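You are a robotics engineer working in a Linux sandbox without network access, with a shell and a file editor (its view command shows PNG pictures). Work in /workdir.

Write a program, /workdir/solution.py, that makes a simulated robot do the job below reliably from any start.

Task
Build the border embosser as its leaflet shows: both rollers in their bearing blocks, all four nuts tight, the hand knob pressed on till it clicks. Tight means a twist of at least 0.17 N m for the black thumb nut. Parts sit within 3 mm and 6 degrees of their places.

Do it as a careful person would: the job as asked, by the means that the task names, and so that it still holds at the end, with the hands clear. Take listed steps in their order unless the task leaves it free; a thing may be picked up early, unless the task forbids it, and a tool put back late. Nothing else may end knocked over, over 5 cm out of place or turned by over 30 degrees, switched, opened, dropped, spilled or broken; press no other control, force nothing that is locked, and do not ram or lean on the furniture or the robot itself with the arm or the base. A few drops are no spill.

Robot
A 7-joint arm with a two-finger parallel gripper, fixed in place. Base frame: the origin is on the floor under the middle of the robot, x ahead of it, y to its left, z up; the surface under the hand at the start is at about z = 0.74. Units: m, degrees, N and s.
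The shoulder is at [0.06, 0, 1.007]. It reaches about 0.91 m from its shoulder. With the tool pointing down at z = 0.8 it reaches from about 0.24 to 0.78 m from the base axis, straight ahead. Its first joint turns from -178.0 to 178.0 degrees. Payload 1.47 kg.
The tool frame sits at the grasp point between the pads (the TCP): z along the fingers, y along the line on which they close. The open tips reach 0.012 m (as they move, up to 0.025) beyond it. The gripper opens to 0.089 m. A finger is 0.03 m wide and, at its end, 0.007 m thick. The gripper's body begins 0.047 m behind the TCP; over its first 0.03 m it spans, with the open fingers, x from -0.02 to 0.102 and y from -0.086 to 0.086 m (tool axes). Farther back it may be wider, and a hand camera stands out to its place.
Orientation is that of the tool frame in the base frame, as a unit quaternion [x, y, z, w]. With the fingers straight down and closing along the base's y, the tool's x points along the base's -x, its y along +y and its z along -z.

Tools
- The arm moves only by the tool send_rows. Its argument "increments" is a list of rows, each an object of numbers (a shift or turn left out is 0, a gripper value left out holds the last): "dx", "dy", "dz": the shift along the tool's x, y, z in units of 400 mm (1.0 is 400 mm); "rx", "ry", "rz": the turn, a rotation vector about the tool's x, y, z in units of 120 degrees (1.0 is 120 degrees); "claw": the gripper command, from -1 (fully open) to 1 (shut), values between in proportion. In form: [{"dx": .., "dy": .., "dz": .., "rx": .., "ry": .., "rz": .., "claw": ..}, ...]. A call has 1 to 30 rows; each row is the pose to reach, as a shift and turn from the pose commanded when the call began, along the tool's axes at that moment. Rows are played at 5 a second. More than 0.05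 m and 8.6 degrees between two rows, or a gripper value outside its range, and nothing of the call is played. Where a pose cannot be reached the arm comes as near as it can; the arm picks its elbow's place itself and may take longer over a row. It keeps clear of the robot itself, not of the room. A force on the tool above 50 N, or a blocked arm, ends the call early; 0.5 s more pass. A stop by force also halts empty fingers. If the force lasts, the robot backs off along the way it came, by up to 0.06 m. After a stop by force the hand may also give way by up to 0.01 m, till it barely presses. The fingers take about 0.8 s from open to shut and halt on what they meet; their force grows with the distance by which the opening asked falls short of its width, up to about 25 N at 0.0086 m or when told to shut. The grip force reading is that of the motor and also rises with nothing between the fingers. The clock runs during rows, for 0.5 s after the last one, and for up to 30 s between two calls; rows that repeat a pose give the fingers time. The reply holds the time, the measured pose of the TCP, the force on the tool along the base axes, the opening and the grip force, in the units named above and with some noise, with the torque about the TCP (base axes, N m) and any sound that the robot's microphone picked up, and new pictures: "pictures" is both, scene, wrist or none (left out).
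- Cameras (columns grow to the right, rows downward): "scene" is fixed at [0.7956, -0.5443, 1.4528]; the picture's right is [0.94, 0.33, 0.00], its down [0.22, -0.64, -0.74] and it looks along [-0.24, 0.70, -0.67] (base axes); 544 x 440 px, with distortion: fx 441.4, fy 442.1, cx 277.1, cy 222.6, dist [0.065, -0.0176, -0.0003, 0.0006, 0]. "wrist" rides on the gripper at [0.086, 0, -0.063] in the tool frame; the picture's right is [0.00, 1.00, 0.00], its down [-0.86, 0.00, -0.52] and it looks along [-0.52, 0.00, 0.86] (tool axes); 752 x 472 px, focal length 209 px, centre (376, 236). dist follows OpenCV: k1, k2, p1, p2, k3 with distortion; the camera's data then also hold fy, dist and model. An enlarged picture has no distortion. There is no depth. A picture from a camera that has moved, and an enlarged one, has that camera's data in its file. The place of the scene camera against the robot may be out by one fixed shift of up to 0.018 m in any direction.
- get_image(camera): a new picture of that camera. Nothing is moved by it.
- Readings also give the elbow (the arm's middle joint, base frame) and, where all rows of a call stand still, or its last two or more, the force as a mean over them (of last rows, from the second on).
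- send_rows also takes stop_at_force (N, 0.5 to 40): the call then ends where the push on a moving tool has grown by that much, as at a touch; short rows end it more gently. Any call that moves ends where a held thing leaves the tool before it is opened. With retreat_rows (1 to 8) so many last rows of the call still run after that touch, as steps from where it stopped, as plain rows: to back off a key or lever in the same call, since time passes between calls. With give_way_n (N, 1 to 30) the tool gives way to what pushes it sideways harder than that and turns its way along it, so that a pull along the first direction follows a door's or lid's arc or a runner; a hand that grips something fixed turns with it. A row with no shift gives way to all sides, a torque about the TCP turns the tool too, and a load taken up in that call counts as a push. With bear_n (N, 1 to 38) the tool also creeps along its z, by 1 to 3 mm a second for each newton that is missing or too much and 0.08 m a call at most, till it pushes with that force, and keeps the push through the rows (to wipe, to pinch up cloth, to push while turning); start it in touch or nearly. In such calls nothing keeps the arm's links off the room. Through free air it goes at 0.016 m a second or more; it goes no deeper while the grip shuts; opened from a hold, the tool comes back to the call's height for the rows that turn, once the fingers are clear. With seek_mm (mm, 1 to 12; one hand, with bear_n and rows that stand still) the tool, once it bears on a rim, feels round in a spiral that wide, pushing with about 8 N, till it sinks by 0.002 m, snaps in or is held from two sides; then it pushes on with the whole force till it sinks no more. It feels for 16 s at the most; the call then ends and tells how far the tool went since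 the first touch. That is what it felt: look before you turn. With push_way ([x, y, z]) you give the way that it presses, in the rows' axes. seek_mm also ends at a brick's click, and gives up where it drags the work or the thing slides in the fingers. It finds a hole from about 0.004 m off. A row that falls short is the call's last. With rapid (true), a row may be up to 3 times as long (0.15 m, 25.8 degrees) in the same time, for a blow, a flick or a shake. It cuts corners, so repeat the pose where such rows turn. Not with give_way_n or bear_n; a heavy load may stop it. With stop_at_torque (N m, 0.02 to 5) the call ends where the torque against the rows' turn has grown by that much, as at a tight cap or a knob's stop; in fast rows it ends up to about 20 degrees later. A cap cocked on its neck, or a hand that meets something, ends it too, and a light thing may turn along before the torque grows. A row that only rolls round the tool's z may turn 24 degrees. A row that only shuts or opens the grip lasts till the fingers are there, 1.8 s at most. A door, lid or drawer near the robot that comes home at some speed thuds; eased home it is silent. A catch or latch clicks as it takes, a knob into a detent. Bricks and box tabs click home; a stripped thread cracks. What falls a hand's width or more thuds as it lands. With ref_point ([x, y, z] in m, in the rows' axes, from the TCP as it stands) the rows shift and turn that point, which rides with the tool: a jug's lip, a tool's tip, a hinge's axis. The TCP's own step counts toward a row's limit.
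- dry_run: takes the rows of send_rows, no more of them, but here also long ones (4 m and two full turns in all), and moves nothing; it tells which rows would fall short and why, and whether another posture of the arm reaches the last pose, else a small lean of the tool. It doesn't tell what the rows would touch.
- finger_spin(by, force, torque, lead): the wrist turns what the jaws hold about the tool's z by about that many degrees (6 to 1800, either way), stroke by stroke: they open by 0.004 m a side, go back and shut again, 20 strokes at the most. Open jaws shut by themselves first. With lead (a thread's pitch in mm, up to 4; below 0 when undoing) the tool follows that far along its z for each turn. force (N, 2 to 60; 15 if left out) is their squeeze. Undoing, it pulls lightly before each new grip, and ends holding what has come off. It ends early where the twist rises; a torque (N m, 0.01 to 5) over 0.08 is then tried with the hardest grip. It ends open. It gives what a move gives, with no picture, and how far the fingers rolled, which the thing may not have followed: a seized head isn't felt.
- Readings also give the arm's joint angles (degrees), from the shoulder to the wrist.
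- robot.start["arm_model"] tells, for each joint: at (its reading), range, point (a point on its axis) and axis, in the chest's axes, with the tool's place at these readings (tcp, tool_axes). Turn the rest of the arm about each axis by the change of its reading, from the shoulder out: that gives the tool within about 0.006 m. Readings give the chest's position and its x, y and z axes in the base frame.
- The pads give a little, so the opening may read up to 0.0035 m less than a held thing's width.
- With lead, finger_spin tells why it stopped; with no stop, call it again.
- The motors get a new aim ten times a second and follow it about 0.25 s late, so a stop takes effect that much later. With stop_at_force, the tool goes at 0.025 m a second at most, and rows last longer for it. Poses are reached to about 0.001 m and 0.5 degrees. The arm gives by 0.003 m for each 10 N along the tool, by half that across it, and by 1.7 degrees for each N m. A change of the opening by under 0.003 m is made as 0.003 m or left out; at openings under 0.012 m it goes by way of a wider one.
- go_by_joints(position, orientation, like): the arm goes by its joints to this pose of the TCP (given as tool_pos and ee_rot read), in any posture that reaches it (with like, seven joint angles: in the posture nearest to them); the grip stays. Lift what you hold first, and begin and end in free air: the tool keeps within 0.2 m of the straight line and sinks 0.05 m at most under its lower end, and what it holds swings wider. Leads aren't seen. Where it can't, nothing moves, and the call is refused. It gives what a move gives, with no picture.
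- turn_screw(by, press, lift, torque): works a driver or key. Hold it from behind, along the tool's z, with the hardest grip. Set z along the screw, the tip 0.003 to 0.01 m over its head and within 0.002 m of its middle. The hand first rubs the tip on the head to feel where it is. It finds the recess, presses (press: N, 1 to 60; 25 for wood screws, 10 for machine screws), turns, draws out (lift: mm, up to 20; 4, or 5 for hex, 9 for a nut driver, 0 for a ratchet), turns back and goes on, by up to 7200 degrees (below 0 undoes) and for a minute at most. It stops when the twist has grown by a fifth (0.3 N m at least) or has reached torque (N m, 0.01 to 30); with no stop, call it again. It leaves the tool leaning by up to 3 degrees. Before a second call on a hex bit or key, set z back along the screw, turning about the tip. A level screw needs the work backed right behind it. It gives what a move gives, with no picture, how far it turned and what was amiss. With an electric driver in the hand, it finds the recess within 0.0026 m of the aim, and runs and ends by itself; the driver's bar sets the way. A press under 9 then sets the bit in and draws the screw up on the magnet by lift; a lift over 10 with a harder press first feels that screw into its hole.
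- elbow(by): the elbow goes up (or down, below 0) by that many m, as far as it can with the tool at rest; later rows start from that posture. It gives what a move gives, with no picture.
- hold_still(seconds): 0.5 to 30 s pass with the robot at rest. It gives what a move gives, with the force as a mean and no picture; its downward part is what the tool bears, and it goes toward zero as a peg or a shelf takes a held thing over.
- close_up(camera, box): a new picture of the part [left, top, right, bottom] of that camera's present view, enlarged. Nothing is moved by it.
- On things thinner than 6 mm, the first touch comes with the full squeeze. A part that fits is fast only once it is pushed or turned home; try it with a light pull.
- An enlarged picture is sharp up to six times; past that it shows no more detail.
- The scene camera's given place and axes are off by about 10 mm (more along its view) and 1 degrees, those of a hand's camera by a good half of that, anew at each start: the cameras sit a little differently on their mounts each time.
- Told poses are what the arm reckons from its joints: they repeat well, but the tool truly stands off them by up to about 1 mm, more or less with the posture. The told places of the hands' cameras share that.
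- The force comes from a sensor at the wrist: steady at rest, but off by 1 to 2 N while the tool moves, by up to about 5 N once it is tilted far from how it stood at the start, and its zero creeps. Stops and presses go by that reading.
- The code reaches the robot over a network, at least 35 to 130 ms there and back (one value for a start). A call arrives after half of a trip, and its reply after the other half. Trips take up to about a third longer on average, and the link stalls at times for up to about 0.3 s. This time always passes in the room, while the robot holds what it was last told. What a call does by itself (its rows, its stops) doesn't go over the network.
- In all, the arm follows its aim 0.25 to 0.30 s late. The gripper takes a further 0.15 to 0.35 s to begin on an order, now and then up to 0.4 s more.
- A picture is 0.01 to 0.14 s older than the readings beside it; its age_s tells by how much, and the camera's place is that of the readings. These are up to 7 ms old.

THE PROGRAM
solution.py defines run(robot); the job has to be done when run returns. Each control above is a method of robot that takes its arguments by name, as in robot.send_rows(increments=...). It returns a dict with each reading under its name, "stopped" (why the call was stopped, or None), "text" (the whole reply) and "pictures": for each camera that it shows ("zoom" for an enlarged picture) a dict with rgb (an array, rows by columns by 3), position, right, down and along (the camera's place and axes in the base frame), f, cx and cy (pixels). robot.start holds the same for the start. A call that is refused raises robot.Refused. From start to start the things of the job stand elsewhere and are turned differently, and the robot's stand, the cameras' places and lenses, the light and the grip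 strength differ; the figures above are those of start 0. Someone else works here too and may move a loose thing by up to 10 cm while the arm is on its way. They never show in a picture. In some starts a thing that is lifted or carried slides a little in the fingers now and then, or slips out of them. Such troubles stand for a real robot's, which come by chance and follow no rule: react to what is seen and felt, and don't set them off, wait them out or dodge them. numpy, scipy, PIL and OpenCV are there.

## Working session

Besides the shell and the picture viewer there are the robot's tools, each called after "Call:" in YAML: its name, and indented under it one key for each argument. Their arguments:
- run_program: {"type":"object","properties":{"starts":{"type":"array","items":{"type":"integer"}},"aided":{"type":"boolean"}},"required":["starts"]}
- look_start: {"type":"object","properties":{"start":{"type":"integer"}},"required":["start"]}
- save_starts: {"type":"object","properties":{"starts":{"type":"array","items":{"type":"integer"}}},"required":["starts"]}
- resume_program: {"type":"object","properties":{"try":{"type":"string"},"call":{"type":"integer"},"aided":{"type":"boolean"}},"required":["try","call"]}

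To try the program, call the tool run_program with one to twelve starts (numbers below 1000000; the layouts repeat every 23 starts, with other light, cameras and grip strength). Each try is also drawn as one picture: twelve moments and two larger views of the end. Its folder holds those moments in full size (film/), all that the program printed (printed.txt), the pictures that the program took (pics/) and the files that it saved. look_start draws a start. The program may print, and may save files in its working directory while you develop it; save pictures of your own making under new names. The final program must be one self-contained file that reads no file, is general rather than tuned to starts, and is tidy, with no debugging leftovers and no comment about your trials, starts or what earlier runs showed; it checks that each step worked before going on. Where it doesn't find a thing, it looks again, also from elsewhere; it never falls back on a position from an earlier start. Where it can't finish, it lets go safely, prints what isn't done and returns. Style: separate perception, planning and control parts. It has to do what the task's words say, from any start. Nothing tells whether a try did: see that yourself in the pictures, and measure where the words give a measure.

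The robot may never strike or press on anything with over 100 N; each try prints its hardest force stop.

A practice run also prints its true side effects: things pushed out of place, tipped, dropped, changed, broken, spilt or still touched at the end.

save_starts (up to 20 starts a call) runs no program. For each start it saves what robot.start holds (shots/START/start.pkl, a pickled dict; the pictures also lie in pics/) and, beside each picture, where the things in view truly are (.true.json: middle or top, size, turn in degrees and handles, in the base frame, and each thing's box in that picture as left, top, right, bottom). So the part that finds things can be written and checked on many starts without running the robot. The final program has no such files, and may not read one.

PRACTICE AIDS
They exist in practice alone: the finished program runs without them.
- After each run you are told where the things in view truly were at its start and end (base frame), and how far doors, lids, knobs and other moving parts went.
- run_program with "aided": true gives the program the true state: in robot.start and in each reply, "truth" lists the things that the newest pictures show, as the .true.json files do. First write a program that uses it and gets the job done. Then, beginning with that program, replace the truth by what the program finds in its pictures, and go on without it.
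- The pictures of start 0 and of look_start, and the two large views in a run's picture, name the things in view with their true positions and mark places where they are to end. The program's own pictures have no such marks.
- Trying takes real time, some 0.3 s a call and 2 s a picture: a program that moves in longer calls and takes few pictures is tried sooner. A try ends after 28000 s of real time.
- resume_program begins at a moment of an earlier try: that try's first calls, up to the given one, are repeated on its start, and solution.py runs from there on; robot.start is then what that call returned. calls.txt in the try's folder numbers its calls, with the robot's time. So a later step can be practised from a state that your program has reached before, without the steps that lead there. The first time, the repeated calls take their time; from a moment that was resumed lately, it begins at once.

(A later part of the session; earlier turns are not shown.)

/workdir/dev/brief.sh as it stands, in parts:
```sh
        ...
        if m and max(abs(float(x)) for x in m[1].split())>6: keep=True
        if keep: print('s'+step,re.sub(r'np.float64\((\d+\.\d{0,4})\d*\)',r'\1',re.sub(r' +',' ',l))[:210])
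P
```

Call:
run_program:
  starts: [10,11,12,13,14,15,16,17,18,19,20,21]

```text
start 10: the program ran to its end; ended at 1572 s after 513 calls; force stops 0; side effects: none; picture: runs/017_start10/film.png
truly, at the start (base frame, m): black bearing block middle [0.106, 0.537, 0.758], turned -112.0 degrees; black bearing block middle [0.131, 0.613, 0.756], turned -169.0 degrees; white bearing block middle [0.274, 0.54, 0.761], turned 171.0 degrees; white bearing block middle [0.202, 0.484, 0.761], turned -45.0 degrees; blue bearing block middle [0.482, 0.459, 0.748], turned -135.0 degrees; blue bearing block middle [0.29, 0.389, 0.754], turned 85.0 degrees; black rubber roller middle [0.661, 0.194, 0.761], turned -135.0 degrees; gold pattern roller middle [0.618, 0.139, 0.761], turned -135.0 degrees; silver feed plate middle [0.236, 0.32, 0.758], turned -29.0 degrees; cream bridge middle [0.127, 0.41, 0.762], turned -45.0 degrees; red spacer middle [0.524, 0.19, 0.753], turned 40.0 degrees; red spacer middle [0.551, 0.129, 0.753], turned -71.0 degrees; red spacer middle [0.55, 0.041, 0.753], turned -135.0 degrees; red spacer middle [0.615, 0.014, 0.753], turned -45.0 degrees; black thumb nut middle [0.575, -0.013, 0.753], turned -142.0 degrees; black thumb nut middle [0.583, 0.066, 0.753], turned -92.0 degrees
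truly, at the end (base frame, m): black bearing block middle [0.403, 0.386, 0.772], turned 134.0 degrees; black bearing block middle [0.486, 0.301, 0.772], turned 135.0 degrees; white bearing block middle [0.402, 0.386, 0.799], turned 134.0 degrees; white bearing block middle [0.486, 0.3, 0.799], turned -45.0 degrees; blue bearing block middle [0.486, 0.3, 0.823], turned 135.0 degrees; blue bearing block middle [0.402, 0.386, 0.823], turned -46.0 degrees; black rubber roller middle [0.444, 0.344, 0.783], turned 44.0 degrees; gold pattern roller middle [0.45, 0.337, 0.814], turned 45.0 degrees; silver feed plate middle [0.413, 0.313, 0.801], turned -45.0 degrees; cream bridge middle [0.444, 0.343, 0.853], turned 134.0 degrees; red spacer middle [0.382, 0.366, 0.838], turned 63.0 degrees; red spacer middle [0.422, 0.405, 0.838], turned -51.0 degrees; red spacer middle [0.506, 0.32, 0.838], turned -116.0 degrees; red spacer middle [0.465, 0.281, 0.838], turned -26.0 degrees; black thumb nut middle [0.506, 0.32, 0.859], turned -147.0 degrees; black thumb nut middle [0.422, 0.406, 0.859], turned -85.0 degrees
Setback: the black bearing block is not where it was.
The embosser is built: four nuts are tight and the knob has clicked.

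start 11: the program ran to its end; ended at 1655 s after 537 calls; force stops 0; side effects: none; picture: runs/017_start11/film.png
truly, at the start (base frame, m): black bearing block middle [0.145, 0.63, 0.756], turned 66.0 degrees; black bearing block middle [0.232, 0.699, 0.757], turned 85.0 degrees; white bearing block middle [0.349, 0.651, 0.761], turned 94.0 degrees; white bearing block middle [0.269, 0.58, 0.761], turned -41.0 degrees; blue bearing block middle [0.424, 0.6, 0.754], turned -112.0 degrees; blue bearing block middle [0.355, 0.501, 0.754], turned -42.0 degrees; black rubber roller middle [0.732, 0.265, 0.761], turned -135.0 degrees; gold pattern roller middle [0.688, 0.21, 0.761], turned -135.0 degrees; silver feed plate middle [0.302, 0.377, 0.758], turned 41.0 degrees; cream bridge middle [0.198, 0.481, 0.762], turned -45.0 degrees; red spacer middle [0.725, 0.012, 0.747], turned -70.0 degrees; red spacer middle [0.614, 0.156, 0.753], turned 12.0 degrees; red spacer middle [0.646, 0.074, 0.753], turned 101.0 degrees; red spacer middle [0.487, 0.134, 0.753], turned -105.0 degrees; black thumb nut middle [0.662, 0.002, 0.75], turned -122.0 degrees; black thumb nut middle [0.649, 0.134, 0.753], turned -51.0 degrees
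truly, at the end (base frame, m): black bearing block middle [0.473, 0.458, 0.772], turned -45.0 degrees; black bearing block middle [0.556, 0.372, 0.772], turned -46.0 degrees; white bearing block middle [0.556, 0.372, 0.799], turned 134.0 degrees; white bearing block middle [0.473, 0.458, 0.799], turned -46.0 degrees; blue bearing block middle [0.556, 0.372, 0.823], turned -46.0 degrees; blue bearing block middle [0.473, 0.457, 0.823], turned -45.0 degrees; black rubber roller middle [0.514, 0.415, 0.783], turned -136.0 degrees; gold pattern roller middle [0.52, 0.409, 0.814], turned 44.0 degrees; silver feed plate middle [0.484, 0.385, 0.801], turned -46.0 degrees; cream bridge middle [0.515, 0.414, 0.853], turned 134.0 degrees; red spacer middle [0.453, 0.437, 0.838], turned -31.0 degrees; red spacer middle [0.536, 0.351, 0.838], turned 33.0 degrees; red spacer middle [0.577, 0.391, 0.838], turned 128.0 degrees; red spacer middle [0.493, 0.477, 0.838], turned -84.0 degrees; black thumb nut middle [0.536, 0.352, 0.859], turned -40.0 degrees; black thumb nut middle [0.576, 0.391, 0.859], turned -75.0 degrees
Setback: the bridge slipped out of the fingers.
The embosser is built: four nuts are tight and the knob has clicked.

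start 12: the program ran to its end; ended at 1633 s after 526 calls; force stops 0; side effects: none; picture: runs/017_start12/film.png
truly, at the start (base frame, m): black bearing block middle [0.387, 0.56, 0.758], turned 22.0 degrees; black bearing block middle [0.262, 0.489, 0.758], turned 143.0 degrees; white bearing block middle [0.421, 0.491, 0.761], turned -45.0 degrees; white bearing block middle [0.371, 0.412, 0.761], turned 35.0 degrees; blue bearing block middle [0.443, 0.636, 0.748], turned 38.0 degrees; blue bearing block middle [0.448, 0.331, 0.754], turned 110.0 degrees; black rubber roller middle [0.803, 0.124, 0.761], turned -135.0 degrees; gold pattern roller middle [0.759, 0.068, 0.761], turned -135.0 degrees; silver feed plate middle [0.459, 0.145, 0.753], turned 44.0 degrees; cream bridge middle [0.269, 0.339, 0.762], turned -45.0 degrees; red spacer middle [0.762, -0.1, 0.753], turned 147.0 degrees; red spacer middle [0.725, -0.049, 0.753], turned -166.0 degrees; red spacer middle [0.751, -0.014, 0.753], turned -27.0 degrees; red spacer middle [0.826, -0.125, 0.747], turned 31.0 degrees; black thumb nut middle [0.657, 0.097, 0.753], turned -90.0 degrees; black thumb nut middle [0.562, -0.059, 0.752], turned 126.0 degrees
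truly, at the end (base frame, m): black bearing block middle [0.626, 0.231, 0.772], turned -45.0 degrees; black bearing block middle [0.541, 0.315, 0.772], turned 136.0 degrees; white bearing block middle [0.541, 0.315, 0.799], turned -45.0 degrees; white bearing block middle [0.627, 0.231, 0.799], turned -45.0 degrees; blue bearing block middle [0.626, 0.231, 0.823], turned -44.0 degrees; blue bearing block middle [0.542, 0.315, 0.823], turned 135.0 degrees; black rubber roller middle [0.584, 0.273, 0.783], turned -135.0 degrees; gold pattern roller middle [0.591, 0.267, 0.814], turned 45.0 degrees; silver feed plate middle [0.553, 0.243, 0.801], turned 135.0 degrees; cream bridge middle [0.584, 0.273, 0.853], turned 136.0 degrees; red spacer middle [0.561, 0.335, 0.838], turned -173.0 degrees; red spacer middle [0.522, 0.295, 0.838], turned -126.0 degrees; red spacer middle [0.647, 0.251, 0.838], turned 9.0 degrees; red spacer middle [0.607, 0.211, 0.838], turned 57.0 degrees; black thumb nut middle [0.561, 0.335, 0.859], turned -81.0 degrees; black thumb nut middle [0.607, 0.211, 0.859], turned 45.0 degrees
Setback: the white bearing block is not where it was.
The embosser is built: four nuts are tight and the knob has clicked.

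start 13: the program ran to its end; ended at 1647 s after 538 calls; force stops 0; side effects: none; picture: runs/017_start13/film.png
truly, at the start (base frame, m): black bearing block middle [0.246, 0.599, 0.748], turned -62.0 degrees; black bearing block middle [0.194, 0.504, 0.758], turned 122.0 degrees; white bearing block middle [0.385, 0.527, 0.761], turned -45.0 degrees; white bearing block middle [0.308, 0.449, 0.761], turned -45.0 degrees; blue bearing block middle [0.464, 0.496, 0.754], turned -9.0 degrees; blue bearing block middle [0.361, 0.396, 0.754], turned -45.0 degrees; black rubber roller middle [0.767, 0.159, 0.761], turned -135.0 degrees; gold pattern roller middle [0.724, 0.104, 0.761], turned -135.0 degrees; silver feed plate middle [0.384, 0.218, 0.761], turned 135.0 degrees; cream bridge middle [0.233, 0.375, 0.762], turned -45.0 degrees; red spacer middle [0.622, 0.124, 0.753], turned -41.0 degrees; red spacer middle [0.735, 0.04, 0.753], turned 29.0 degrees; red spacer middle [0.66, 0.076, 0.753], turned -165.0 degrees; red spacer middle [0.715, -0.09, 0.747], turned 41.0 degrees; black thumb nut middle [0.544, 0.057, 0.753], turned -45.0 degrees; black thumb nut middle [0.655, 0.004, 0.753], turned 123.0 degrees
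truly, at the end (base frame, m): black bearing block middle [0.59, 0.264, 0.772], turned 134.0 degrees; black bearing block middle [0.507, 0.35, 0.772], turned 134.0 degrees; white bearing block middle [0.507, 0.351, 0.799], turned -46.0 degrees; white bearing block middle [0.591, 0.264, 0.799], turned -46.0 degrees; blue bearing block middle [0.591, 0.264, 0.823], turned -46.0 degrees; blue bearing block middle [0.507, 0.35, 0.823], turned -46.0 degrees; black rubber roller middle [0.549, 0.307, 0.783], turned -136.0 degrees; gold pattern roller middle [0.555, 0.3, 0.814], turned -136.0 degrees; silver feed plate middle [0.517, 0.277, 0.801], turned 134.0 degrees; cream bridge middle [0.549, 0.308, 0.853], turned 134.0 degrees; red spacer middle [0.486, 0.331, 0.838], turned -12.0 degrees; red spacer middle [0.526, 0.37, 0.838], turned 66.0 degrees; red spacer middle [0.61, 0.283, 0.838], turned -144.0 degrees; red spacer middle [0.57, 0.245, 0.838], turned 71.0 degrees; black thumb nut middle [0.527, 0.37, 0.859], turned -21.0 degrees; black thumb nut middle [0.61, 0.283, 0.859], turned 120.0 degrees
Setback: the black bearing block is not where it was.
The embosser is built: four nuts are tight and the knob has clicked.

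start 14: the program ran to its end; ended at 1546 s after 511 calls; force stops 0; side effects: none; picture: runs/017_start14/film.png
truly, at the start (base frame, m): black bearing block middle [0.155, 0.539, 0.752], turned 129.0 degrees; black bearing block middle [0.353, 0.6, 0.758], turned -60.0 degrees; white bearing block middle [0.385, 0.527, 0.761], turned -45.0 degrees; white bearing block middle [0.303, 0.483, 0.761], turned -157.0 degrees; blue bearing block middle [0.431, 0.462, 0.754], turned 140.0 degrees; blue bearing block middle [0.361, 0.396, 0.754], turned -45.0 degrees; black rubber roller middle [0.767, 0.159, 0.761], turned -135.0 degrees; gold pattern roller middle [0.724, 0.104, 0.761], turned -135.0 degrees; silver feed plate middle [0.343, 0.252, 0.761], turned 38.0 degrees; cream bridge middle [0.233, 0.375, 0.762], turned -45.0 degrees; red spacer middle [0.622, 0.115, 0.753], turned 173.0 degrees; red spacer middle [0.578, -0.017, 0.753], turned -158.0 degrees; red spacer middle [0.656, 0.089, 0.753], turned 116.0 degrees; red spacer middle [0.7, -0.132, 0.747], turned -81.0 degrees; black thumb nut middle [0.723, -0.023, 0.753], turned 79.0 degrees; black thumb nut middle [0.589, 0.037, 0.753], turned 46.0 degrees
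truly, at the end (base frame, m): black bearing block middle [0.592, 0.265, 0.772], turned 134.0 degrees; black bearing block middle [0.508, 0.351, 0.772], turned -46.0 degrees; white bearing block middle [0.508, 0.351, 0.799], turned -46.0 degrees; white bearing block middle [0.592, 0.265, 0.799], turned 134.0 degrees; blue bearing block middle [0.508, 0.35, 0.823], turned 134.0 degrees; blue bearing block middle [0.592, 0.265, 0.823], turned -46.0 degrees; black rubber roller middle [0.55, 0.309, 0.783], turned -136.0 degrees; gold pattern roller middle [0.557, 0.301, 0.814], turned 44.0 degrees; silver feed plate middle [0.519, 0.278, 0.801], turned -46.0 degrees; cream bridge middle [0.55, 0.308, 0.853], turned 134.0 degrees; red spacer middle [0.612, 0.285, 0.838], turned -170.0 degrees; red spacer middle [0.528, 0.37, 0.838], turned -109.0 degrees; red spacer middle [0.488, 0.331, 0.838], turned 157.0 degrees; red spacer middle [0.571, 0.245, 0.838], turned -44.0 degrees; black thumb nut middle [0.611, 0.284, 0.859], turned 61.0 degrees; black thumb nut middle [0.528, 0.37, 0.859], turned 70.0 degrees
The embosser is built: four nuts are tight and the knob has clicked.

start 15: the program ran to its end; ended at 1618 s after 526 calls; force stops 0; side effects: none; picture: runs/017_start15/film.png
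truly, at the start (base frame, m): black bearing block middle [0.289, 0.566, 0.758], turned 153.0 degrees; black bearing block middle [0.131, 0.544, 0.756], turned 18.0 degrees; white bearing block middle [0.315, 0.527, 0.761], turned -45.0 degrees; white bearing block middle [0.237, 0.449, 0.761], turned -45.0 degrees; blue bearing block middle [0.346, 0.491, 0.754], turned 140.0 degrees; blue bearing block middle [0.394, 0.214, 0.754], turned -152.0 degrees; black rubber roller middle [0.697, 0.159, 0.761], turned -135.0 degrees; gold pattern roller middle [0.653, 0.104, 0.761], turned -135.0 degrees; silver feed plate middle [0.265, 0.262, 0.758], turned -123.0 degrees; cream bridge middle [0.163, 0.375, 0.762], turned -45.0 degrees; red spacer middle [0.457, 0.03, 0.753], turned -161.0 degrees; red spacer middle [0.648, 0.054, 0.753], turned 166.0 degrees; red spacer middle [0.561, 0.069, 0.753], turned -69.0 degrees; red spacer middle [0.692, -0.103, 0.747], turned 174.0 degrees; black thumb nut middle [0.655, -0.066, 0.753], turned 96.0 degrees; black thumb nut middle [0.55, -0.003, 0.753], turned -14.0 degrees
truly, at the end (base frame, m): black bearing block middle [0.436, 0.352, 0.772], turned 136.0 degrees; black bearing block middle [0.521, 0.268, 0.772], turned -44.0 degrees; white bearing block middle [0.521, 0.268, 0.799], turned -44.0 degrees; white bearing block middle [0.436, 0.352, 0.799], turned -44.0 degrees; blue bearing block middle [0.436, 0.352, 0.823], turned 136.0 degrees; blue bearing block middle [0.522, 0.268, 0.823], turned 136.0 degrees; black rubber roller middle [0.478, 0.31, 0.783], turned 46.0 degrees; gold pattern roller middle [0.485, 0.304, 0.814], turned 46.0 degrees; silver feed plate middle [0.448, 0.28, 0.801], turned -44.0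 degrees; cream bridge middle [0.478, 0.309, 0.853], turned 136.0 degrees; red spacer middle [0.416, 0.332, 0.838], turned -114.0 degrees; red spacer middle [0.455, 0.371, 0.838], turned 170.0 degrees; red spacer middle [0.541, 0.287, 0.838], turned -55.0 degrees; red spacer middle [0.501, 0.247, 0.838], turned -148.0 degrees; black thumb nut middle [0.455, 0.372, 0.859], turned 134.0 degrees; black thumb nut middle [0.416, 0.332, 0.859], turned -19.0 degrees
Setback: the white bearing block is not where it was.
The embosser is built: four nuts are tight and the knob has clicked.

start 16: the program ran to its end; ended at 1666 s after 525 calls; force stops 0; side effects: none; picture: runs/017_start16/film.png
truly, at the start (base frame, m): black bearing block middle [0.262, 0.52, 0.758], turned -150.0 degrees; black bearing block middle [0.149, 0.511, 0.755], turned 46.0 degrees; white bearing block middle [0.35, 0.491, 0.761], turned -45.0 degrees; white bearing block middle [0.272, 0.414, 0.761], turned -45.0 degrees; blue bearing block middle [0.535, 0.37, 0.754], turned -140.0 degrees; blue bearing block middle [0.416, 0.182, 0.754], turned 154.0 degrees; black rubber roller middle [0.732, 0.124, 0.761], turned -135.0 degrees; gold pattern roller middle [0.688, 0.068, 0.761], turned -136.0 degrees; silver feed plate middle [0.3, 0.231, 0.758], turned -120.0 degrees; cream bridge middle [0.168, 0.305, 0.757], turned -36.0 degrees; red spacer middle [0.599, 0.088, 0.753], turned -111.0 degrees; red spacer middle [0.6, -0.017, 0.753], turned 151.0 degrees; red spacer middle [0.622, 0.016, 0.753], turned 67.0 degrees; red spacer middle [0.54, 0.028, 0.753], turned 56.0 degrees; black thumb nut middle [0.72, -0.156, 0.747], turned -169.0 degrees; black thumb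 nut middle [0.701, -0.014, 0.753], turned 29.0 degrees
truly, at the end (base frame, m): black bearing block middle [0.473, 0.314, 0.772], turned 132.0 degrees; black bearing block middle [0.554, 0.224, 0.772], turned -48.0 degrees; white bearing block middle [0.472, 0.313, 0.799], turned -48.0 degrees; white bearing block middle [0.553, 0.224, 0.799], turned -48.0 degrees; blue bearing block middle [0.553, 0.224, 0.823], turned -48.0 degrees; blue bearing block middle [0.473, 0.313, 0.823], turned 132.0 degrees; black rubber roller middle [0.513, 0.269, 0.783], turned 42.0 degrees; gold pattern roller middle [0.52, 0.262, 0.814], turned 42.0 degrees; silver feed plate middle [0.482, 0.239, 0.801], turned -47.0 degrees; cream bridge middle [0.513, 0.269, 0.853], turned 132.0 degrees; red spacer middle [0.494, 0.331, 0.838], turned -81.0 degrees; red spacer middle [0.533, 0.205, 0.838], turned 175.0 degrees; red spacer middle [0.574, 0.243, 0.838], turned 95.0 degrees; red spacer middle [0.453, 0.294, 0.838], turned 80.0 degrees; black thumb nut middle [0.533, 0.206, 0.859], turned -124.0 degrees; black thumb nut middle [0.452, 0.294, 0.859], turned 9.0 degrees
The embosser is built: four nuts are tight and the knob has clicked.

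start 17: the program ran to its end; ended at 1669 s after 532 calls; force stops 0; side effects: none; picture: runs/017_start17/film.png
truly, at the start (base frame, m): black bearing block middle [0.187, 0.526, 0.756], turned 2.0 degrees; black bearing block middle [0.365, 0.58, 0.758], turned 98.0 degrees; white bearing block middle [0.385, 0.527, 0.761], turned -45.0 degrees; white bearing block middle [0.328, 0.461, 0.761], turned -114.0 degrees; blue bearing block middle [0.452, 0.482, 0.754], turned -122.0 degrees; blue bearing block middle [0.392, 0.354, 0.754], turned -124.0 degrees; black rubber roller middle [0.767, 0.159, 0.761], turned -135.0 degrees; gold pattern roller middle [0.724, 0.104, 0.761], turned -135.0 degrees; silver feed plate middle [0.349, 0.267, 0.76], turned -47.0 degrees; cream bridge middle [0.233, 0.375, 0.762], turned -45.0 degrees; red spacer middle [0.585, 0.089, 0.753], turned 80.0 degrees; red spacer middle [0.722, 0.039, 0.753], turned -172.0 degrees; red spacer middle [0.627, -0.064, 0.753], turned 12.0 degrees; red spacer middle [0.75, -0.1, 0.747], turned -144.0 degrees; black thumb nut middle [0.544, 0.057, 0.753], turned -45.0 degrees; black thumb nut middle [0.571, -0.054, 0.75], turned 74.0 degrees
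truly, at the end (base frame, m): black bearing block middle [0.591, 0.264, 0.772], turned -47.0 degrees; black bearing block middle [0.508, 0.351, 0.772], turned 134.0 degrees; white bearing block middle [0.508, 0.351, 0.799], turned -46.0 degrees; white bearing block middle [0.591, 0.265, 0.799], turned -47.0 degrees; blue bearing block middle [0.591, 0.264, 0.823], turned -46.0 degrees; blue bearing block middle [0.508, 0.351, 0.823], turned -46.0 degrees; black rubber roller middle [0.549, 0.309, 0.783], turned -136.0 degrees; gold pattern roller middle [0.556, 0.301, 0.814], turned 44.0 degrees; silver feed plate middle [0.518, 0.278, 0.801], turned -46.0 degrees; cream bridge middle [0.549, 0.308, 0.853], turned 134.0 degrees; red spacer middle [0.487, 0.331, 0.838], turned 118.0 degrees; red spacer middle [0.611, 0.284, 0.838], turned -174.0 degrees; red spacer middle [0.529, 0.37, 0.838], turned 64.0 degrees; red spacer middle [0.571, 0.245, 0.838], turned -112.0 degrees; black thumb nut middle [0.611, 0.283, 0.859], turned -62.0 degrees; black thumb nut middle [0.57, 0.245, 0.859], turned -92.0 degrees
Setback: the feed plate slipped out of the fingers.
Setback: the thumb nut is not where it was.
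The embosser is built: four nuts are tight and the knob has clicked.

start 18: the program ran to its end; ended at 1672 s after 541 calls; force stops 0; side effects: none; picture: runs/017_start18/film.png
truly, at the start (base frame, m): black bearing block middle [0.241, 0.655, 0.758], turned -70.0 degrees; black bearing block middle [0.173, 0.705, 0.752], turned 67.0 degrees; white bearing block middle [0.35, 0.633, 0.761], turned -45.0 degrees; white bearing block middle [0.272, 0.555, 0.761], turned -45.0 degrees; blue bearing block middle [0.635, 0.441, 0.748], turned 47.0 degrees; blue bearing block middle [0.363, 0.408, 0.754], turned 48.0 degrees; black rubber roller middle [0.732, 0.265, 0.761], turned -135.0 degrees; gold pattern roller middle [0.688, 0.21, 0.761], turned -136.0 degrees; silver feed plate middle [0.307, 0.363, 0.76], turned 105.0 degrees; cream bridge middle [0.198, 0.481, 0.762], turned -45.0 degrees; red spacer middle [0.602, 0.269, 0.753], turned 100.0 degrees; red spacer middle [0.646, 0.176, 0.753], turned 87.0 degrees; red spacer middle [0.619, 0.151, 0.753], turned 100.0 degrees; red spacer middle [0.689, 0.059, 0.753], turned 130.0 degrees; black thumb nut middle [0.509, 0.163, 0.753], turned -45.0 degrees; black thumb nut middle [0.656, 0.126, 0.753], turned 21.0 degrees
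truly, at the end (base frame, m): black bearing block middle [0.471, 0.457, 0.772], turned -45.0 degrees; black bearing block middle [0.557, 0.373, 0.772], turned -45.0 degrees; white bearing block middle [0.557, 0.372, 0.799], turned -45.0 degrees; white bearing block middle [0.471, 0.457, 0.799], turned -45.0 degrees; blue bearing block middle [0.557, 0.373, 0.823], turned -44.0 degrees; blue bearing block middle [0.471, 0.457, 0.823], turned -45.0 degrees; black rubber roller middle [0.514, 0.415, 0.783], turned -135.0 degrees; gold pattern roller middle [0.52, 0.408, 0.814], turned 45.0 degrees; silver feed plate middle [0.483, 0.384, 0.801], turned 136.0 degrees; cream bridge middle [0.514, 0.415, 0.853], turned 136.0 degrees; red spacer middle [0.451, 0.437, 0.838], turned 117.0 degrees; red spacer middle [0.49, 0.477, 0.838], turned 121.0 degrees; red spacer middle [0.537, 0.353, 0.838], turned 122.0 degrees; red spacer middle [0.576, 0.393, 0.838], turned 156.0 degrees; black thumb nut middle [0.576, 0.393, 0.859], turned -54.0 degrees; black thumb nut middle [0.451, 0.437, 0.859], turned 10.0 degrees
Setback: the fingers met something beside the blue bearing block.
Setback: no good hold on the blue bearing block.
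The embosser is built: four nuts are tight and the knob has clicked.

start 19: the program did not end by itself; ended at 415 s after 218 calls; force stops 0; side effects: none; picture: runs/017_start19/film.png
truly, at the start (base frame, m): black bearing block middle [0.171, 0.634, 0.757], turned -18.0 degrees; black bearing block middle [0.003, 0.541, 0.752], turned 44.0 degrees; white bearing block middle [0.279, 0.562, 0.761], turned -45.0 degrees; white bearing block middle [0.141, 0.452, 0.761], turned -160.0 degrees; blue bearing block middle [0.333, 0.525, 0.754], turned 61.0 degrees; blue bearing block middle [0.31, 0.385, 0.754], turned 164.0 degrees; black rubber roller middle [0.661, 0.194, 0.761], turned -135.0 degrees; gold pattern roller middle [0.618, 0.139, 0.761], turned -136.0 degrees; silver feed plate middle [0.283, 0.293, 0.76], turned -45.0 degrees; cream bridge middle [0.099, 0.389, 0.759], turned -40.0 degrees; red spacer middle [0.465, 0.099, 0.753], turned 4.0 degrees; red spacer middle [0.537, 0.078, 0.753], turned 142.0 degrees; red spacer middle [0.561, 0.138, 0.753], turned 22.0 degrees; red spacer middle [0.64, -0.101, 0.747], turned -91.0 degrees; black thumb nut middle [0.725, 0.113, 0.753], turned -45.0 degrees; black thumb nut middle [0.497, -0.036, 0.753], turned 16.0 degrees
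truly, at the end (base frame, m): black bearing block middle [0.402, 0.388, 0.772], turned -45.0 degrees; black bearing block middle [0.486, 0.303, 0.772], turned -44.0 degrees; white bearing block middle [0.279, 0.562, 0.761], turned -45.0 degrees; white bearing block middle [0.141, 0.452, 0.761], turned -160.0 degrees; blue bearing block middle [0.333, 0.525, 0.754], turned 61.0 degrees; blue bearing block middle [0.31, 0.385, 0.754], turned 164.0 degrees; black rubber roller middle [0.444, 0.345, 0.784], turned 45.0 degrees; gold pattern roller middle [0.618, 0.139, 0.761], turned -135.0 degrees; silver feed plate middle [0.289, 0.297, 0.759], turned -44.0 degrees; cream bridge middle [0.099, 0.389, 0.758], turned -40.0 degrees; red spacer middle [0.465, 0.099, 0.753], turned 4.0 degrees; red spacer middle [0.537, 0.078, 0.753], turned 142.0 degrees; red spacer middle [0.561, 0.138, 0.753], turned 22.0 degrees; red spacer middle [0.64, -0.101, 0.747], turned -91.0 degrees; black thumb nut middle [0.725, 0.113, 0.753], turned -45.0 degrees; black thumb nut middle [0.497, -0.036, 0.753], turned 16.0 degrees
Setback: the black bearing block slipped out of the fingers.
Setback: the fingers did not close on the black bearing block.
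Setback: the fingers did not close on the black bearing block.
Setback: the fingers did not close on the feed plate.
Setback: the fingers did not close on the feed plate.
Setback: the fingers did not close on the feed plate.
Setback: the fingers did not close on the feed plate.

start 20: the program ran to its end; ended at 1562 s after 502 calls; force stops 0; side effects: none; picture: runs/017_start20/film.png
truly, at the start (base frame, m): black bearing block middle [0.368, 0.588, 0.758], turned -5.0 degrees; black bearing block middle [0.229, 0.554, 0.752], turned -162.0 degrees; white bearing block middle [0.429, 0.532, 0.761], turned -90.0 degrees; white bearing block middle [0.378, 0.449, 0.761], turned -45.0 degrees; blue bearing block middle [0.491, 0.465, 0.754], turned -176.0 degrees; blue bearing block middle [0.458, 0.304, 0.754], turned -147.0 degrees; black rubber roller middle [0.838, 0.159, 0.761], turned -135.0 degrees; gold pattern roller middle [0.794, 0.104, 0.761], turned -136.0 degrees; silver feed plate middle [0.449, 0.237, 0.761], turned -45.0 degrees; cream bridge middle [0.299, 0.34, 0.76], turned 158.0 degrees; red spacer middle [0.817, 0.021, 0.753], turned -82.0 degrees; red spacer middle [0.684, -0.036, 0.753], turned -78.0 degrees; red spacer middle [0.691, 0.073, 0.753], turned 46.0 degrees; red spacer middle [0.857, -0.087, 0.747], turned 1.0 degrees; black thumb nut middle [0.595, 0.031, 0.753], turned -30.0 degrees; black thumb nut middle [0.751, 0.071, 0.753], turned -57.0 degrees
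truly, at the end (base frame, m): black bearing block middle [0.578, 0.351, 0.772], turned -45.0 degrees; black bearing block middle [0.664, 0.267, 0.772], turned 135.0 degrees; white bearing block middle [0.664, 0.267, 0.799], turned -45.0 degrees; white bearing block middle [0.579, 0.351, 0.799], turned -45.0 degrees; blue bearing block middle [0.578, 0.352, 0.823], turned 135.0 degrees; blue bearing block middle [0.663, 0.267, 0.823], turned 135.0 degrees; black rubber roller middle [0.621, 0.309, 0.783], turned -135.0 degrees; gold pattern roller middle [0.628, 0.303, 0.814], turned -135.0 degrees; silver feed plate middle [0.59, 0.278, 0.801], turned -45.0 degrees; cream bridge middle [0.621, 0.308, 0.853], turned 135.0 degrees; red spacer middle [0.598, 0.371, 0.838], turned -62.0 degrees; red spacer middle [0.683, 0.286, 0.838], turned -49.0 degrees; red spacer middle [0.558, 0.331, 0.838], turned 63.0 degrees; red spacer middle [0.644, 0.246, 0.838], turned 60.0 degrees; black thumb nut middle [0.683, 0.287, 0.859], turned -17.0 degrees; black thumb nut middle [0.598, 0.371, 0.859], turned -41.0 degrees
The embosser is built: four nuts are tight and the knob has clicked.

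start 21: the program ran to its end; ended at 488 s after 246 calls; force stops 0; side effects: none; picture: runs/017_start21/film.png
truly, at the start (base frame, m): black bearing block middle [0.243, 0.54, 0.758], turned 9.0 degrees; black bearing block middle [0.174, 0.626, 0.752], turned -160.0 degrees; white bearing block middle [0.35, 0.562, 0.761], turned -45.0 degrees; white bearing block middle [0.272, 0.484, 0.761], turned -45.0 degrees; blue bearing block middle [0.494, 0.654, 0.748], turned -162.0 degrees; blue bearing block middle [0.337, 0.403, 0.754], turned -171.0 degrees; black rubber roller middle [0.732, 0.194, 0.761], turned -135.0 degrees; gold pattern roller middle [0.688, 0.139, 0.761], turned -136.0 degrees; silver feed plate middle [0.362, 0.276, 0.761], turned -50.0 degrees; cream bridge middle [0.198, 0.41, 0.762], turned -45.0 degrees; red spacer middle [0.541, 0.122, 0.753], turned 126.0 degrees; red spacer middle [0.635, 0.059, 0.753], turned 28.0 degrees; red spacer middle [0.607, 0.151, 0.753], turned -141.0 degrees; red spacer middle [0.666, -0.052, 0.753], turned 95.0 degrees; black thumb nut middle [0.509, 0.092, 0.753], turned -45.0 degrees; black thumb nut middle [0.564, -0.033, 0.753], turned -113.0 degrees
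truly, at the end (base frame, m): black bearing block middle [0.557, 0.302, 0.772], turned 135.0 degrees; white bearing block middle [0.471, 0.387, 0.799], turned -44.0 degrees; white bearing block middle [0.557, 0.302, 0.799], turned -45.0 degrees; blue bearing block middle [0.494, 0.654, 0.748], turned -162.0 degrees; blue bearing block middle [0.471, 0.387, 0.823], turned 135.0 degrees; black rubber roller middle [0.513, 0.345, 0.783], turned 45.0 degrees; gold pattern roller middle [0.519, 0.34, 0.814], turned 45.0 degrees; silver feed plate middle [0.483, 0.314, 0.801], turned -44.0 degrees; cream bridge middle [0.198, 0.41, 0.762], turned -45.0 degrees; red spacer middle [0.541, 0.122, 0.753], turned 126.0 degrees; red spacer middle [0.635, 0.059, 0.753], turned 28.0 degrees; red spacer middle [0.607, 0.151, 0.753], turned -141.0 degrees; red spacer middle [0.666, -0.052, 0.753], turned 95.0 degrees; black thumb nut middle [0.509, 0.092, 0.753], turned -45.0 degrees; black thumb nut middle [0.564, -0.032, 0.753], turned -112.0 degrees; black thumb nut middle [0.631, 0.121, 0.753], turned 0.0 degrees
Setback: the fingers met something beside the blue bearing block.
Setback: the blue bearing block could not be taken as it lay.
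Setback: the blue bearing block could not be taken as it lay.
Setback: the blue bearing block could not be taken as it lay.
Setback: the blue bearing block could not be taken as it lay.
Setback: the blue bearing block could not be taken as it lay.
Setback: the blue bearing block could not be taken as it lay.
Setback: the blue bearing block could not be taken as it lay.
Setback: the blue bearing block could not be taken as it lay.
Setback: the blue bearing block could not be taken as it lay.
Not finished, because the blue bearing block could not be taken as it lay. Still to be mounted: blue bearing block, spacer, spacer, spacer, spacer, bridge, thumb nut, thumb nut, thumb nut, thumb nut, hand knob.
```

```bash
cd /workdir; ls runs/017_start19; cat runs/017_start19/printed.txt | tail -5; sed -n '/STEP 0/,$p' runs/017_start19/trace.txt | sed 's/  */ /g' | cut -c1-230 | grep -v " base \["; tail -3 runs/017_start19/calls.txt | cut -c1-200
```

```text
calls.txt
film
film.png
pics
printed.txt
solution.py
trace.txt
Setback: the fingers did not close on the black bearing block.
Setback: the fingers did not close on the feed plate.
Setback: the fingers did not close on the feed plate.
Setback: the fingers did not close on the feed plate.
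Setback: the fingers did not close on the feed plate.
 31 55 STEP 0 black bearing block
 31 55 take [-451. -177. 3.] cost 16 lean 0/0 roll -38/4 [ 0. 0. 37.]
 33 89 look_again ('0.92', '[ 2.1 0.5 -2.6] [-0. -0. -0.6]')
 37 96 held w 16.0 [ 0.1 0.2 -0.2]
 38 98 stop: stopped in row 7: the held thing left the tool; the commanded pose is now the measured one | heard None F [-0.1 0.3 0. ] w 0.0
 39 99 !! travel Setback the black bearing block slipped out of the fingers
 39 99 STEP 0 black bearing block
 43 104 seat None
 47 111 stock: turned black bearing block 0.76 -> 0.81 2
 47 111 stock: turned black bearing block 0.76 -> 0.81 2
 47 111 stock: turned black bearing block 0.78 -> 0.80 2
 47 111 stock: turned black bearing block 0.77 -> 0.80 2
 47 111 stock [('black', 0.81, [-413.0, -156.0, 5.0], 6), ('black', 0.8, [-397.0, 11.0, 5.0], 12)]
 47 111 take [-413. -156. 5.] cost 18 lean 6/0 roll -33/4 [ 0. 0. 37.]
 49 118 look_again ('0.90', '[ 1.6 3.7 -0.9] [ 0.5 0.8 -0.2]')
 54 127 !! take Setback the fingers did not close on the black bearing block
 54 127 STEP 0 black bearing block
 58 131 seat None
 62 139 stock: turned black bearing block 0.78 -> 0.84 2
 62 139 stock: turned black bearing block 0.78 -> 0.84 2
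 62 139 stock: turned black bearing block 0.72 -> 0.77 2
 62 139 stock: turned black bearing block 0.64 -> 0.65 2
 62 139 stock [('black', 0.84, [-417.0, -176.0, 3.0], 5), ('black', 0.77, [-396.0, 11.0, 2.0], 12), ('black', 0.65, [-338.0, -287.0, -4.0], 80)]
 62 139 take [-417. -176. 3.] cost 18 lean 5/0 roll -31/4 [ 0. 0. 37.]
 64 145 look_again ('0.80', '[ 0.8 4. -0.7] [ 0.6 3. -0.3]')
 69 154 !! take Setback the fingers did not close on the black bearing block
 69 154 STEP 0 black bearing block
 73 159 seat None
 78 167 stock: turned black bearing block 0.78 -> 0.84 2
 78 167 stock: turned black bearing block 0.78 -> 0.84 2
 78 167 stock: turned black bearing block 0.73 -> 0.75 2
 78 167 stock [('black', 0.71, [-420.0, -182.0, 1.0], 5), ('black', 0.75, [-396.0, 11.0, -0.0], 12)]
 78 167 take [-396. 11. -0.] cost 21 lean 12/0 roll 10/4 [ 0. 0. 37.]
 80 174 look_again ('0.89', '[ 1.6 -4.6 1.9] [-1.1 0.3 0. ]')
 82 176 look_again ('0.87', '[0.3 1.6 0.2] [ 0.1 -0.1 0.1]')
 86 183 held w 16.0 [-0.4 0.2 -0.5]
 89 187 in hand [0.5 0.6 0. ] [0.5 0.1 0.2] [0.6 0.3 0. ] 0.92
 94 196 inserted [-0.5 -0.2 19.4] [0.1 0. 0. ] [-0.4 1. -0.1] [ 89. 22. -40.6 123.6 24.2 31.8 -13.4]
 99 201 seat ('0.84', '[ 0.1 0.1 -0.1] [-0.5 -0.5 0.4]')
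 99 201 STEP 1 black bearing block
 99 201 take [-419. -184. -5.] cost 19 lean 5/0 roll -38/-10 [ 0. 0. 37.]
 102 207 look_again ('0.91', '[ 1.8 3.6 -0.7] [ 0.5 1.3 -0.3]')
 106 214 held w 16.0 [-0.3 0.5 -0.3]
 109 219 in hand [ 0.6 0.8 -0.8] [ 0.3 -0.5 -0.1] [ 0.4 0.7 -0.8] 0.86
 116 230 inserted [-0.1 -0.1 22.9] [ 0.2 -0. -0.1] [-0.5 -1. -0.1] [ 76.4 27.2 -44.3 114.3 25.4 48. -26.8]
 121 235 seat ('0.82', '[-0.2 -0.3 -0.6] [-0.1 -0.5 0.9]')
 121 235 STEP 2 rubber roller
 121 235 take [259. 44. -1.] cost 6 lean 0/0 roll 63/87 [ 0. 0. 17.]
 124 241 look_again ('0.78', '[2.3 2. 2.3] [0. 0. 0.]')
 128 249 held w 28.1 [-0.2 0.4 -1.6]
 132 254 in hand [-0.3 0.6 1. ] [0. 0.2 0.2] [-0.2 0.6 1. ] 0.79
 139 266 stop: stopped in row 3: the force on the tool changed by as much as was asked; the commanded pose now lies on the ro | heard None F [ 0. 0.7 -1.3] w 0.0281
 140 267 inserted [-0.5 -0.1 0.8] [-0.2 0.1 -0.3] [ 0.14 0.82 -0.69] [ 58.7 21.9 -17.8 117.3 10. 41.9 79.9]
 145 272 seat ('0.84', '[0.4 0.2 0.6] [ 0. 0.1 -0.2]')
 145 272 STEP 3 feed plate
 145 272 take [ -79. -155. -6.] cost 22 lean 6/0 roll 9/-3 [ 0. 28. 27.]
 147 277 look_again ('0.86', '[-1.8 -3.8 7. ] [12.5 -5.4 0.1]')
 149 280 look_again ('0.77', '[-0.6 -2. 0.1] [ 0.3 0. -0.2]')
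 154 289 !! take Setback the fingers did not close on the feed plate
 154 289 STEP 3 feed plate
 158 294 stock [('feed ', 0.66, [-77.0, -152.0, 2.0], 14), ('feed ', 0.07, [-21.0, 16.0, 6.0], 0), ('feed ', 0.01, [-21.0, 12.0, 13.0], 0)]
 158 294 take [ -77. -152. 2.] cost 26 lean 14/0 roll 7/-3 [ 0. 28. 27.]
 160 301 look_again ('0.72', '[-1.4 -5.8 0.3] [ 0.9 -0.1 -0.7]')
 162 304 look_again ('0.83', '[ 0.5 2.5 -0.4] [-0.2 0.4 0.4]')
 167 313 !! take Setback the fingers did not close on the feed plate
 167 313 STEP 3 feed plate
 171 318 stock [('feed ', 0.56, [-77.0, -150.0, 1.0], 15), ('feed ', 0.13, [-45.0, 7.0, 6.0], 5), ('feed ', 0.02, [55.0, 11.0, 5.0], 4)]
 171 318 take [ -77. -150. 1.] cost 31 lean 5/20 roll 8/-3 [ 0. 27. 28.]
 173 325 look_again ('0.84', '[-0.9 -2.7 0. ] [ 0.3 0.3 -0.2]')
 178 335 !! take Setback the fingers did not close on the feed plate
 178 335 STEP 3 feed plate
 182 339 stock [('feed ', 0.48, [-78.0, -147.0, 1.0], 13), ('feed ', 0.05, [-44.0, 8.0, 4.0], 2), ('feed ', 0.02, [-61.0, 18.0, 13.0], 7)]
 186 348 stock [('feed ', 0.46, [-78.0, -147.0, 1.0], 13), ('feed ', 0.08, [-83.0, 13.0, 2.0], 2)]
 190 355 stock [('feed ', 0.49, [-78.0, -146.0, 1.0], 13), ('feed ', 0.08, [-29.0, 13.0, 8.0], 9)]
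 194 362 stock [('feed ', 0.47, [-77.0, -147.0, -2.0], 13), ('feed ', 0.04, [-45.0, 9.0, 8.0], 5)]
 198 369 stock [('feed ', 0.5, [-78.0, -147.0, -3.0], 15), ('feed ', 0.01, [-45.0, 4.0, 7.0], 6), ('feed ', 0.0, [22.0, 11.0, 5.0], 5)]
 198 369 take [ -78. -147. -3.] cost 41 lean 5/20 roll 7/-3 [ 0. 16. 32.]
 200 376 look_again ('0.84', '[-0.4 -2.7 3.1] [-1.3 -2.1 -0.4]')
 205 385 !! take Setback the fingers did not close on the feed plate
 205 385 STEP 3 feed plate
 209 389 stock [('feed ', 0.41, [-77.0, -147.0, 1.0], 12), ('feed ', 0.01, [-21.0, 12.0, 13.0], 4)]
 213 398 stock [('feed ', 0.4, [-77.0, -147.0, 1.0], 12), ('feed ', 0.08, [-85.0, 15.0, 6.0], 7)]
216 412.8 s elbow
217 414.8 s send_rows
218 414.9 s close_up
```

View /workdir/runs/017_start19/film.png

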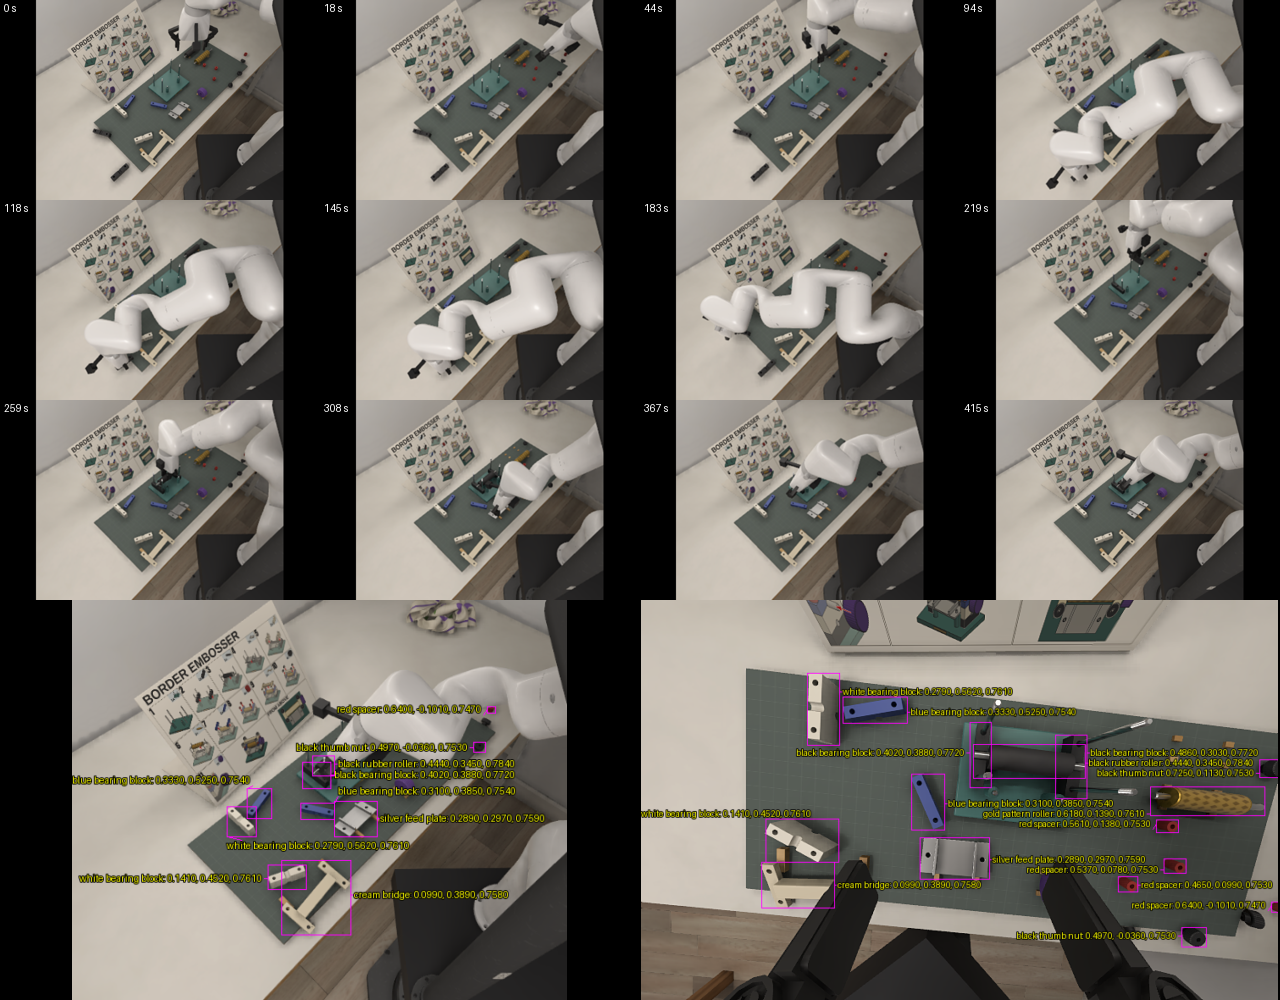

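```bash
cd /workdir && grep -h "post top\|survey" runs/017_start*/trace.txt | sed 's/  */ /g; s/np.float64//g' | cut -c1-150; sed -n '1,/STEP 0/p' runs/017_start19/trace.txt | grep -v turned | cut -c1-200; grep " base \[" runs/017_start19/trace.txt; dmesg 2>/dev/null | tail -3; cat /sys/fs/cgroup/memory.events /sys/fs/cgroup/memory.max /sys/fs/cgroup/memory.peak 2>/dev/null; free -m; ls runs/017_start19/pics | head -30
```

```text
 31 53 post top 0.8640413601349979 [0. 0.4 0.3] mount [-3.5 2.9 1.3] [-0.3 -0.2 -0.2]
 31 53 survey [-3.5 2.9 1.3] [-0.3 -0.2 -0.2] [0.4441 0.3444 0.76 ] [('space', 0.75), ('space', 0.75), ('gold ', 0.73)] 19
 29 51 post top 0.8648413601349979 [ 0.1 -0.4 0. ] mount [-2.5 4. 3.1] [0.6 0. 0.6]
 29 51 survey [-2.5 4.3 2.3] [0.7 0. 0.6] [0.5139 0.4161 0.7608] [('space', 0.73), ('space', 0.71), ('space', 0.63)] 19
 29 51 post top 0.8639413601349979 [-0.3 0. 0.7] mount [-0.6 0.4 -6.1] [0.5 0.1 0.5]
 29 51 survey [-0.6 0.4 -6. ] [0.5 0.1 0.5] [0.5849 0.2742 0.7599] [('gold ', 0.73), ('space', 0.72), ('space', 0.7)] 19
 28 49 post top 0.8645413601349979 [-0.1 0.1 0.2] mount [ 0.8 0.9 -2.2] [-0.3 -0.1 -0.3]
 28 49 survey [ 0.8 1.1 -2.7] [-0.3 -0.1 -0.3] [0.5503 0.3103 0.7605] [('space', 0.7), ('space', 0.69), ('black', 0.53)] 19
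 31 52 post top 0.8642413601349979 [ 0.2 -0.2 0.4] mount [ 0.9 -1.3 -13.3] [-0.5 0.1 -0.2]
 31 52 survey [ 0.9 -1.2 -13.5] [-0.5 0.1 -0.2] [0.5505 0.3095 0.7602] [('space', 0.68), ('space', 0.68), ('space', 0.63)] 19
 29 52 post top 0.864441360134998 [0. 0.4 0.4] mount [ 1.8 0.4 -3.8] [-0.1 0.9 -0.7]
 29 52 survey [ 1.8 0.6 -4.2] [-0.1 0.9 -0.7] [0.4794 0.3105 0.7604] [('gold ', 0.63), ('rubbe', 0.58), ('space', 0.58)] 19
 30 53 post top 0.864441360134998 [ 0. -0.2 0.4] mount [ 3.4 2.7 -6.4] [-0.5 -0.1 0.1]
 30 53 survey [ 3.4 2.9 -6.8] [-0.5 -0.1 0.1] [0.5157 0.2743 0.7604] [('space', 0.69), ('space', 0.69), ('space', 0.68)] 19
 28 51 post top 0.8639413601349979 [0. 0.2 0.5] mount [ 4.4 -2.5 0.1] [0.4 0.6 0.4]
 28 51 survey [ 4.4 -2.6 0.2] [0.4 0.6 0.4] [0.5497 0.3097 0.7599] [('space', 0.66), ('space', 0.61), ('thumb', 0.6)] 19
 29 51 post top 0.8643413601349978 [-0.6 -0.2 0.2] mount [ 3.4 -1.2 0.3] [-0.3 0. -0.8]
 29 51 survey [ 3.4 -1. -0. ] [-0.3 0. -0.8] [0.5148 0.4157 0.7603] [('space', 0.71), ('gold ', 0.71), ('space', 0.7)] 19
 31 55 post top 0.8641413601349979 [ 0. -0.2 0.3] mount [ 0.3 -0.7 10.2] [0.6 0.1 0.2]
 31 55 survey [ 0.3 -0.6 10.1] [0.6 0.1 0.2] [0.444 0.3443 0.7601] [('thumb', 0.63), ('gold ', 0.63), ('rubbe', 0.6)] 19
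 27 49 post top 0.8638413601349979 [0.2 0.5 0. ] mount [-1.4 -4.1 -4.9] [ 0. 0.2 -0.1]
 27 49 survey [-1.4 -4.2 -4.8] [ 0. 0.2 -0.1] [0.6211 0.3087 0.7598] [('thumb', 0.7), ('space', 0.7), ('space', 0.63)] 19
 31 60 post top 0.8641413601349979 [-0.1 0.1 0.6] mount [ 0.1 2.8 -5.5] [-0.1 -0.1 0.2]
 35 94 survey [ 0.1 2.8 -5.7] [-0.1 -0.1 0.2] [0.5145 0.3449 0.7601] [('space', 0.76), ('gold ', 0.75), ('space', 0.75)] 19
  29     52       stop: stopped in row 12: the force on the tool changed by as much as was asked; the commanded pose now lies on the r | heard None F [0.1 0.2 0.9] w 0.0
  31     55       stop: stopped in row 6: the force on the tool changed by as much as was asked; the commanded pose now lies on the ro | heard None F [ 0.  -0.2  0.3] w 0.0
  31     55 post top 0.8641413601349979 [ 0.  -0.2  0.3] mount [ 0.3 -0.7 10.2] [0.6 0.1 0.2]
  31     55 survey [ 0.3 -0.6 10.1] [0.6 0.1 0.2] [0.444  0.3443 0.7601] [('thumb', 0.63), ('gold ', 0.63), ('rubbe', 0.6)] 19
  31     55 STEP 0 black bearing block
  43    104       base [ 0.5 -2.   1.3] [ 0.1 -0.1  0.2] 0.56 z 761.4
  58    131       base [-0.3 -0.3  1.9] [ 0.   0.1 -0. ] 0.59 z 763.3
  73    159       base [0.2 0.2 3.1] [ 0.  -0.2 -0. ] 0.68 z 766.4
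  89    187       base [-0.7  1.3  1.8] [-0.2  0.2  0.1] 0.81 z 768.2
  99    201       base [-0.1  0.3  0.9] [ 0.1  0.1 -0.1] 0.80 z 769.1
 109    219       base [0.1 2.5 1.3] [ 0.1  0.  -0.1] 0.85 z 770.3
 121    235       base [-0.2 -0.2  0.2] [-0.  0. -0.] 0.83 z 770.5
 132    254       base [ 1.3 -1.5 -0.9] [ 0.1 -0.2 -0. ] 0.75 z 769.6
 145    272       base [ 0.2 -0.1 -0. ] [-0.1 -0.  -0. ] 0.78 z 769.6
               total        used        free      shared  buff/cache   available
Mem:            3984         341        3488          13         383        3643
Swap:              0           0           0
000_scene.json
000_scene.png
000_wrist.json
000_wrist.png
002_wrist.json
002_wrist.png
005_wrist.json
005_wrist.png
007_wrist.json
007_wrist.png
010_zoom.json
010_zoom.png
013_zoom.json
013_zoom.png
016_zoom.json
016_zoom.png
018_zoom.json
018_zoom.png
022_zoom.json
022_zoom.png
024_zoom.json
024_zoom.png
028_zoom.json
028_zoom.png
031_zoom.json
031_zoom.png
041_zoom.json
041_zoom.png
052_zoom.json
052_zoom.png
```

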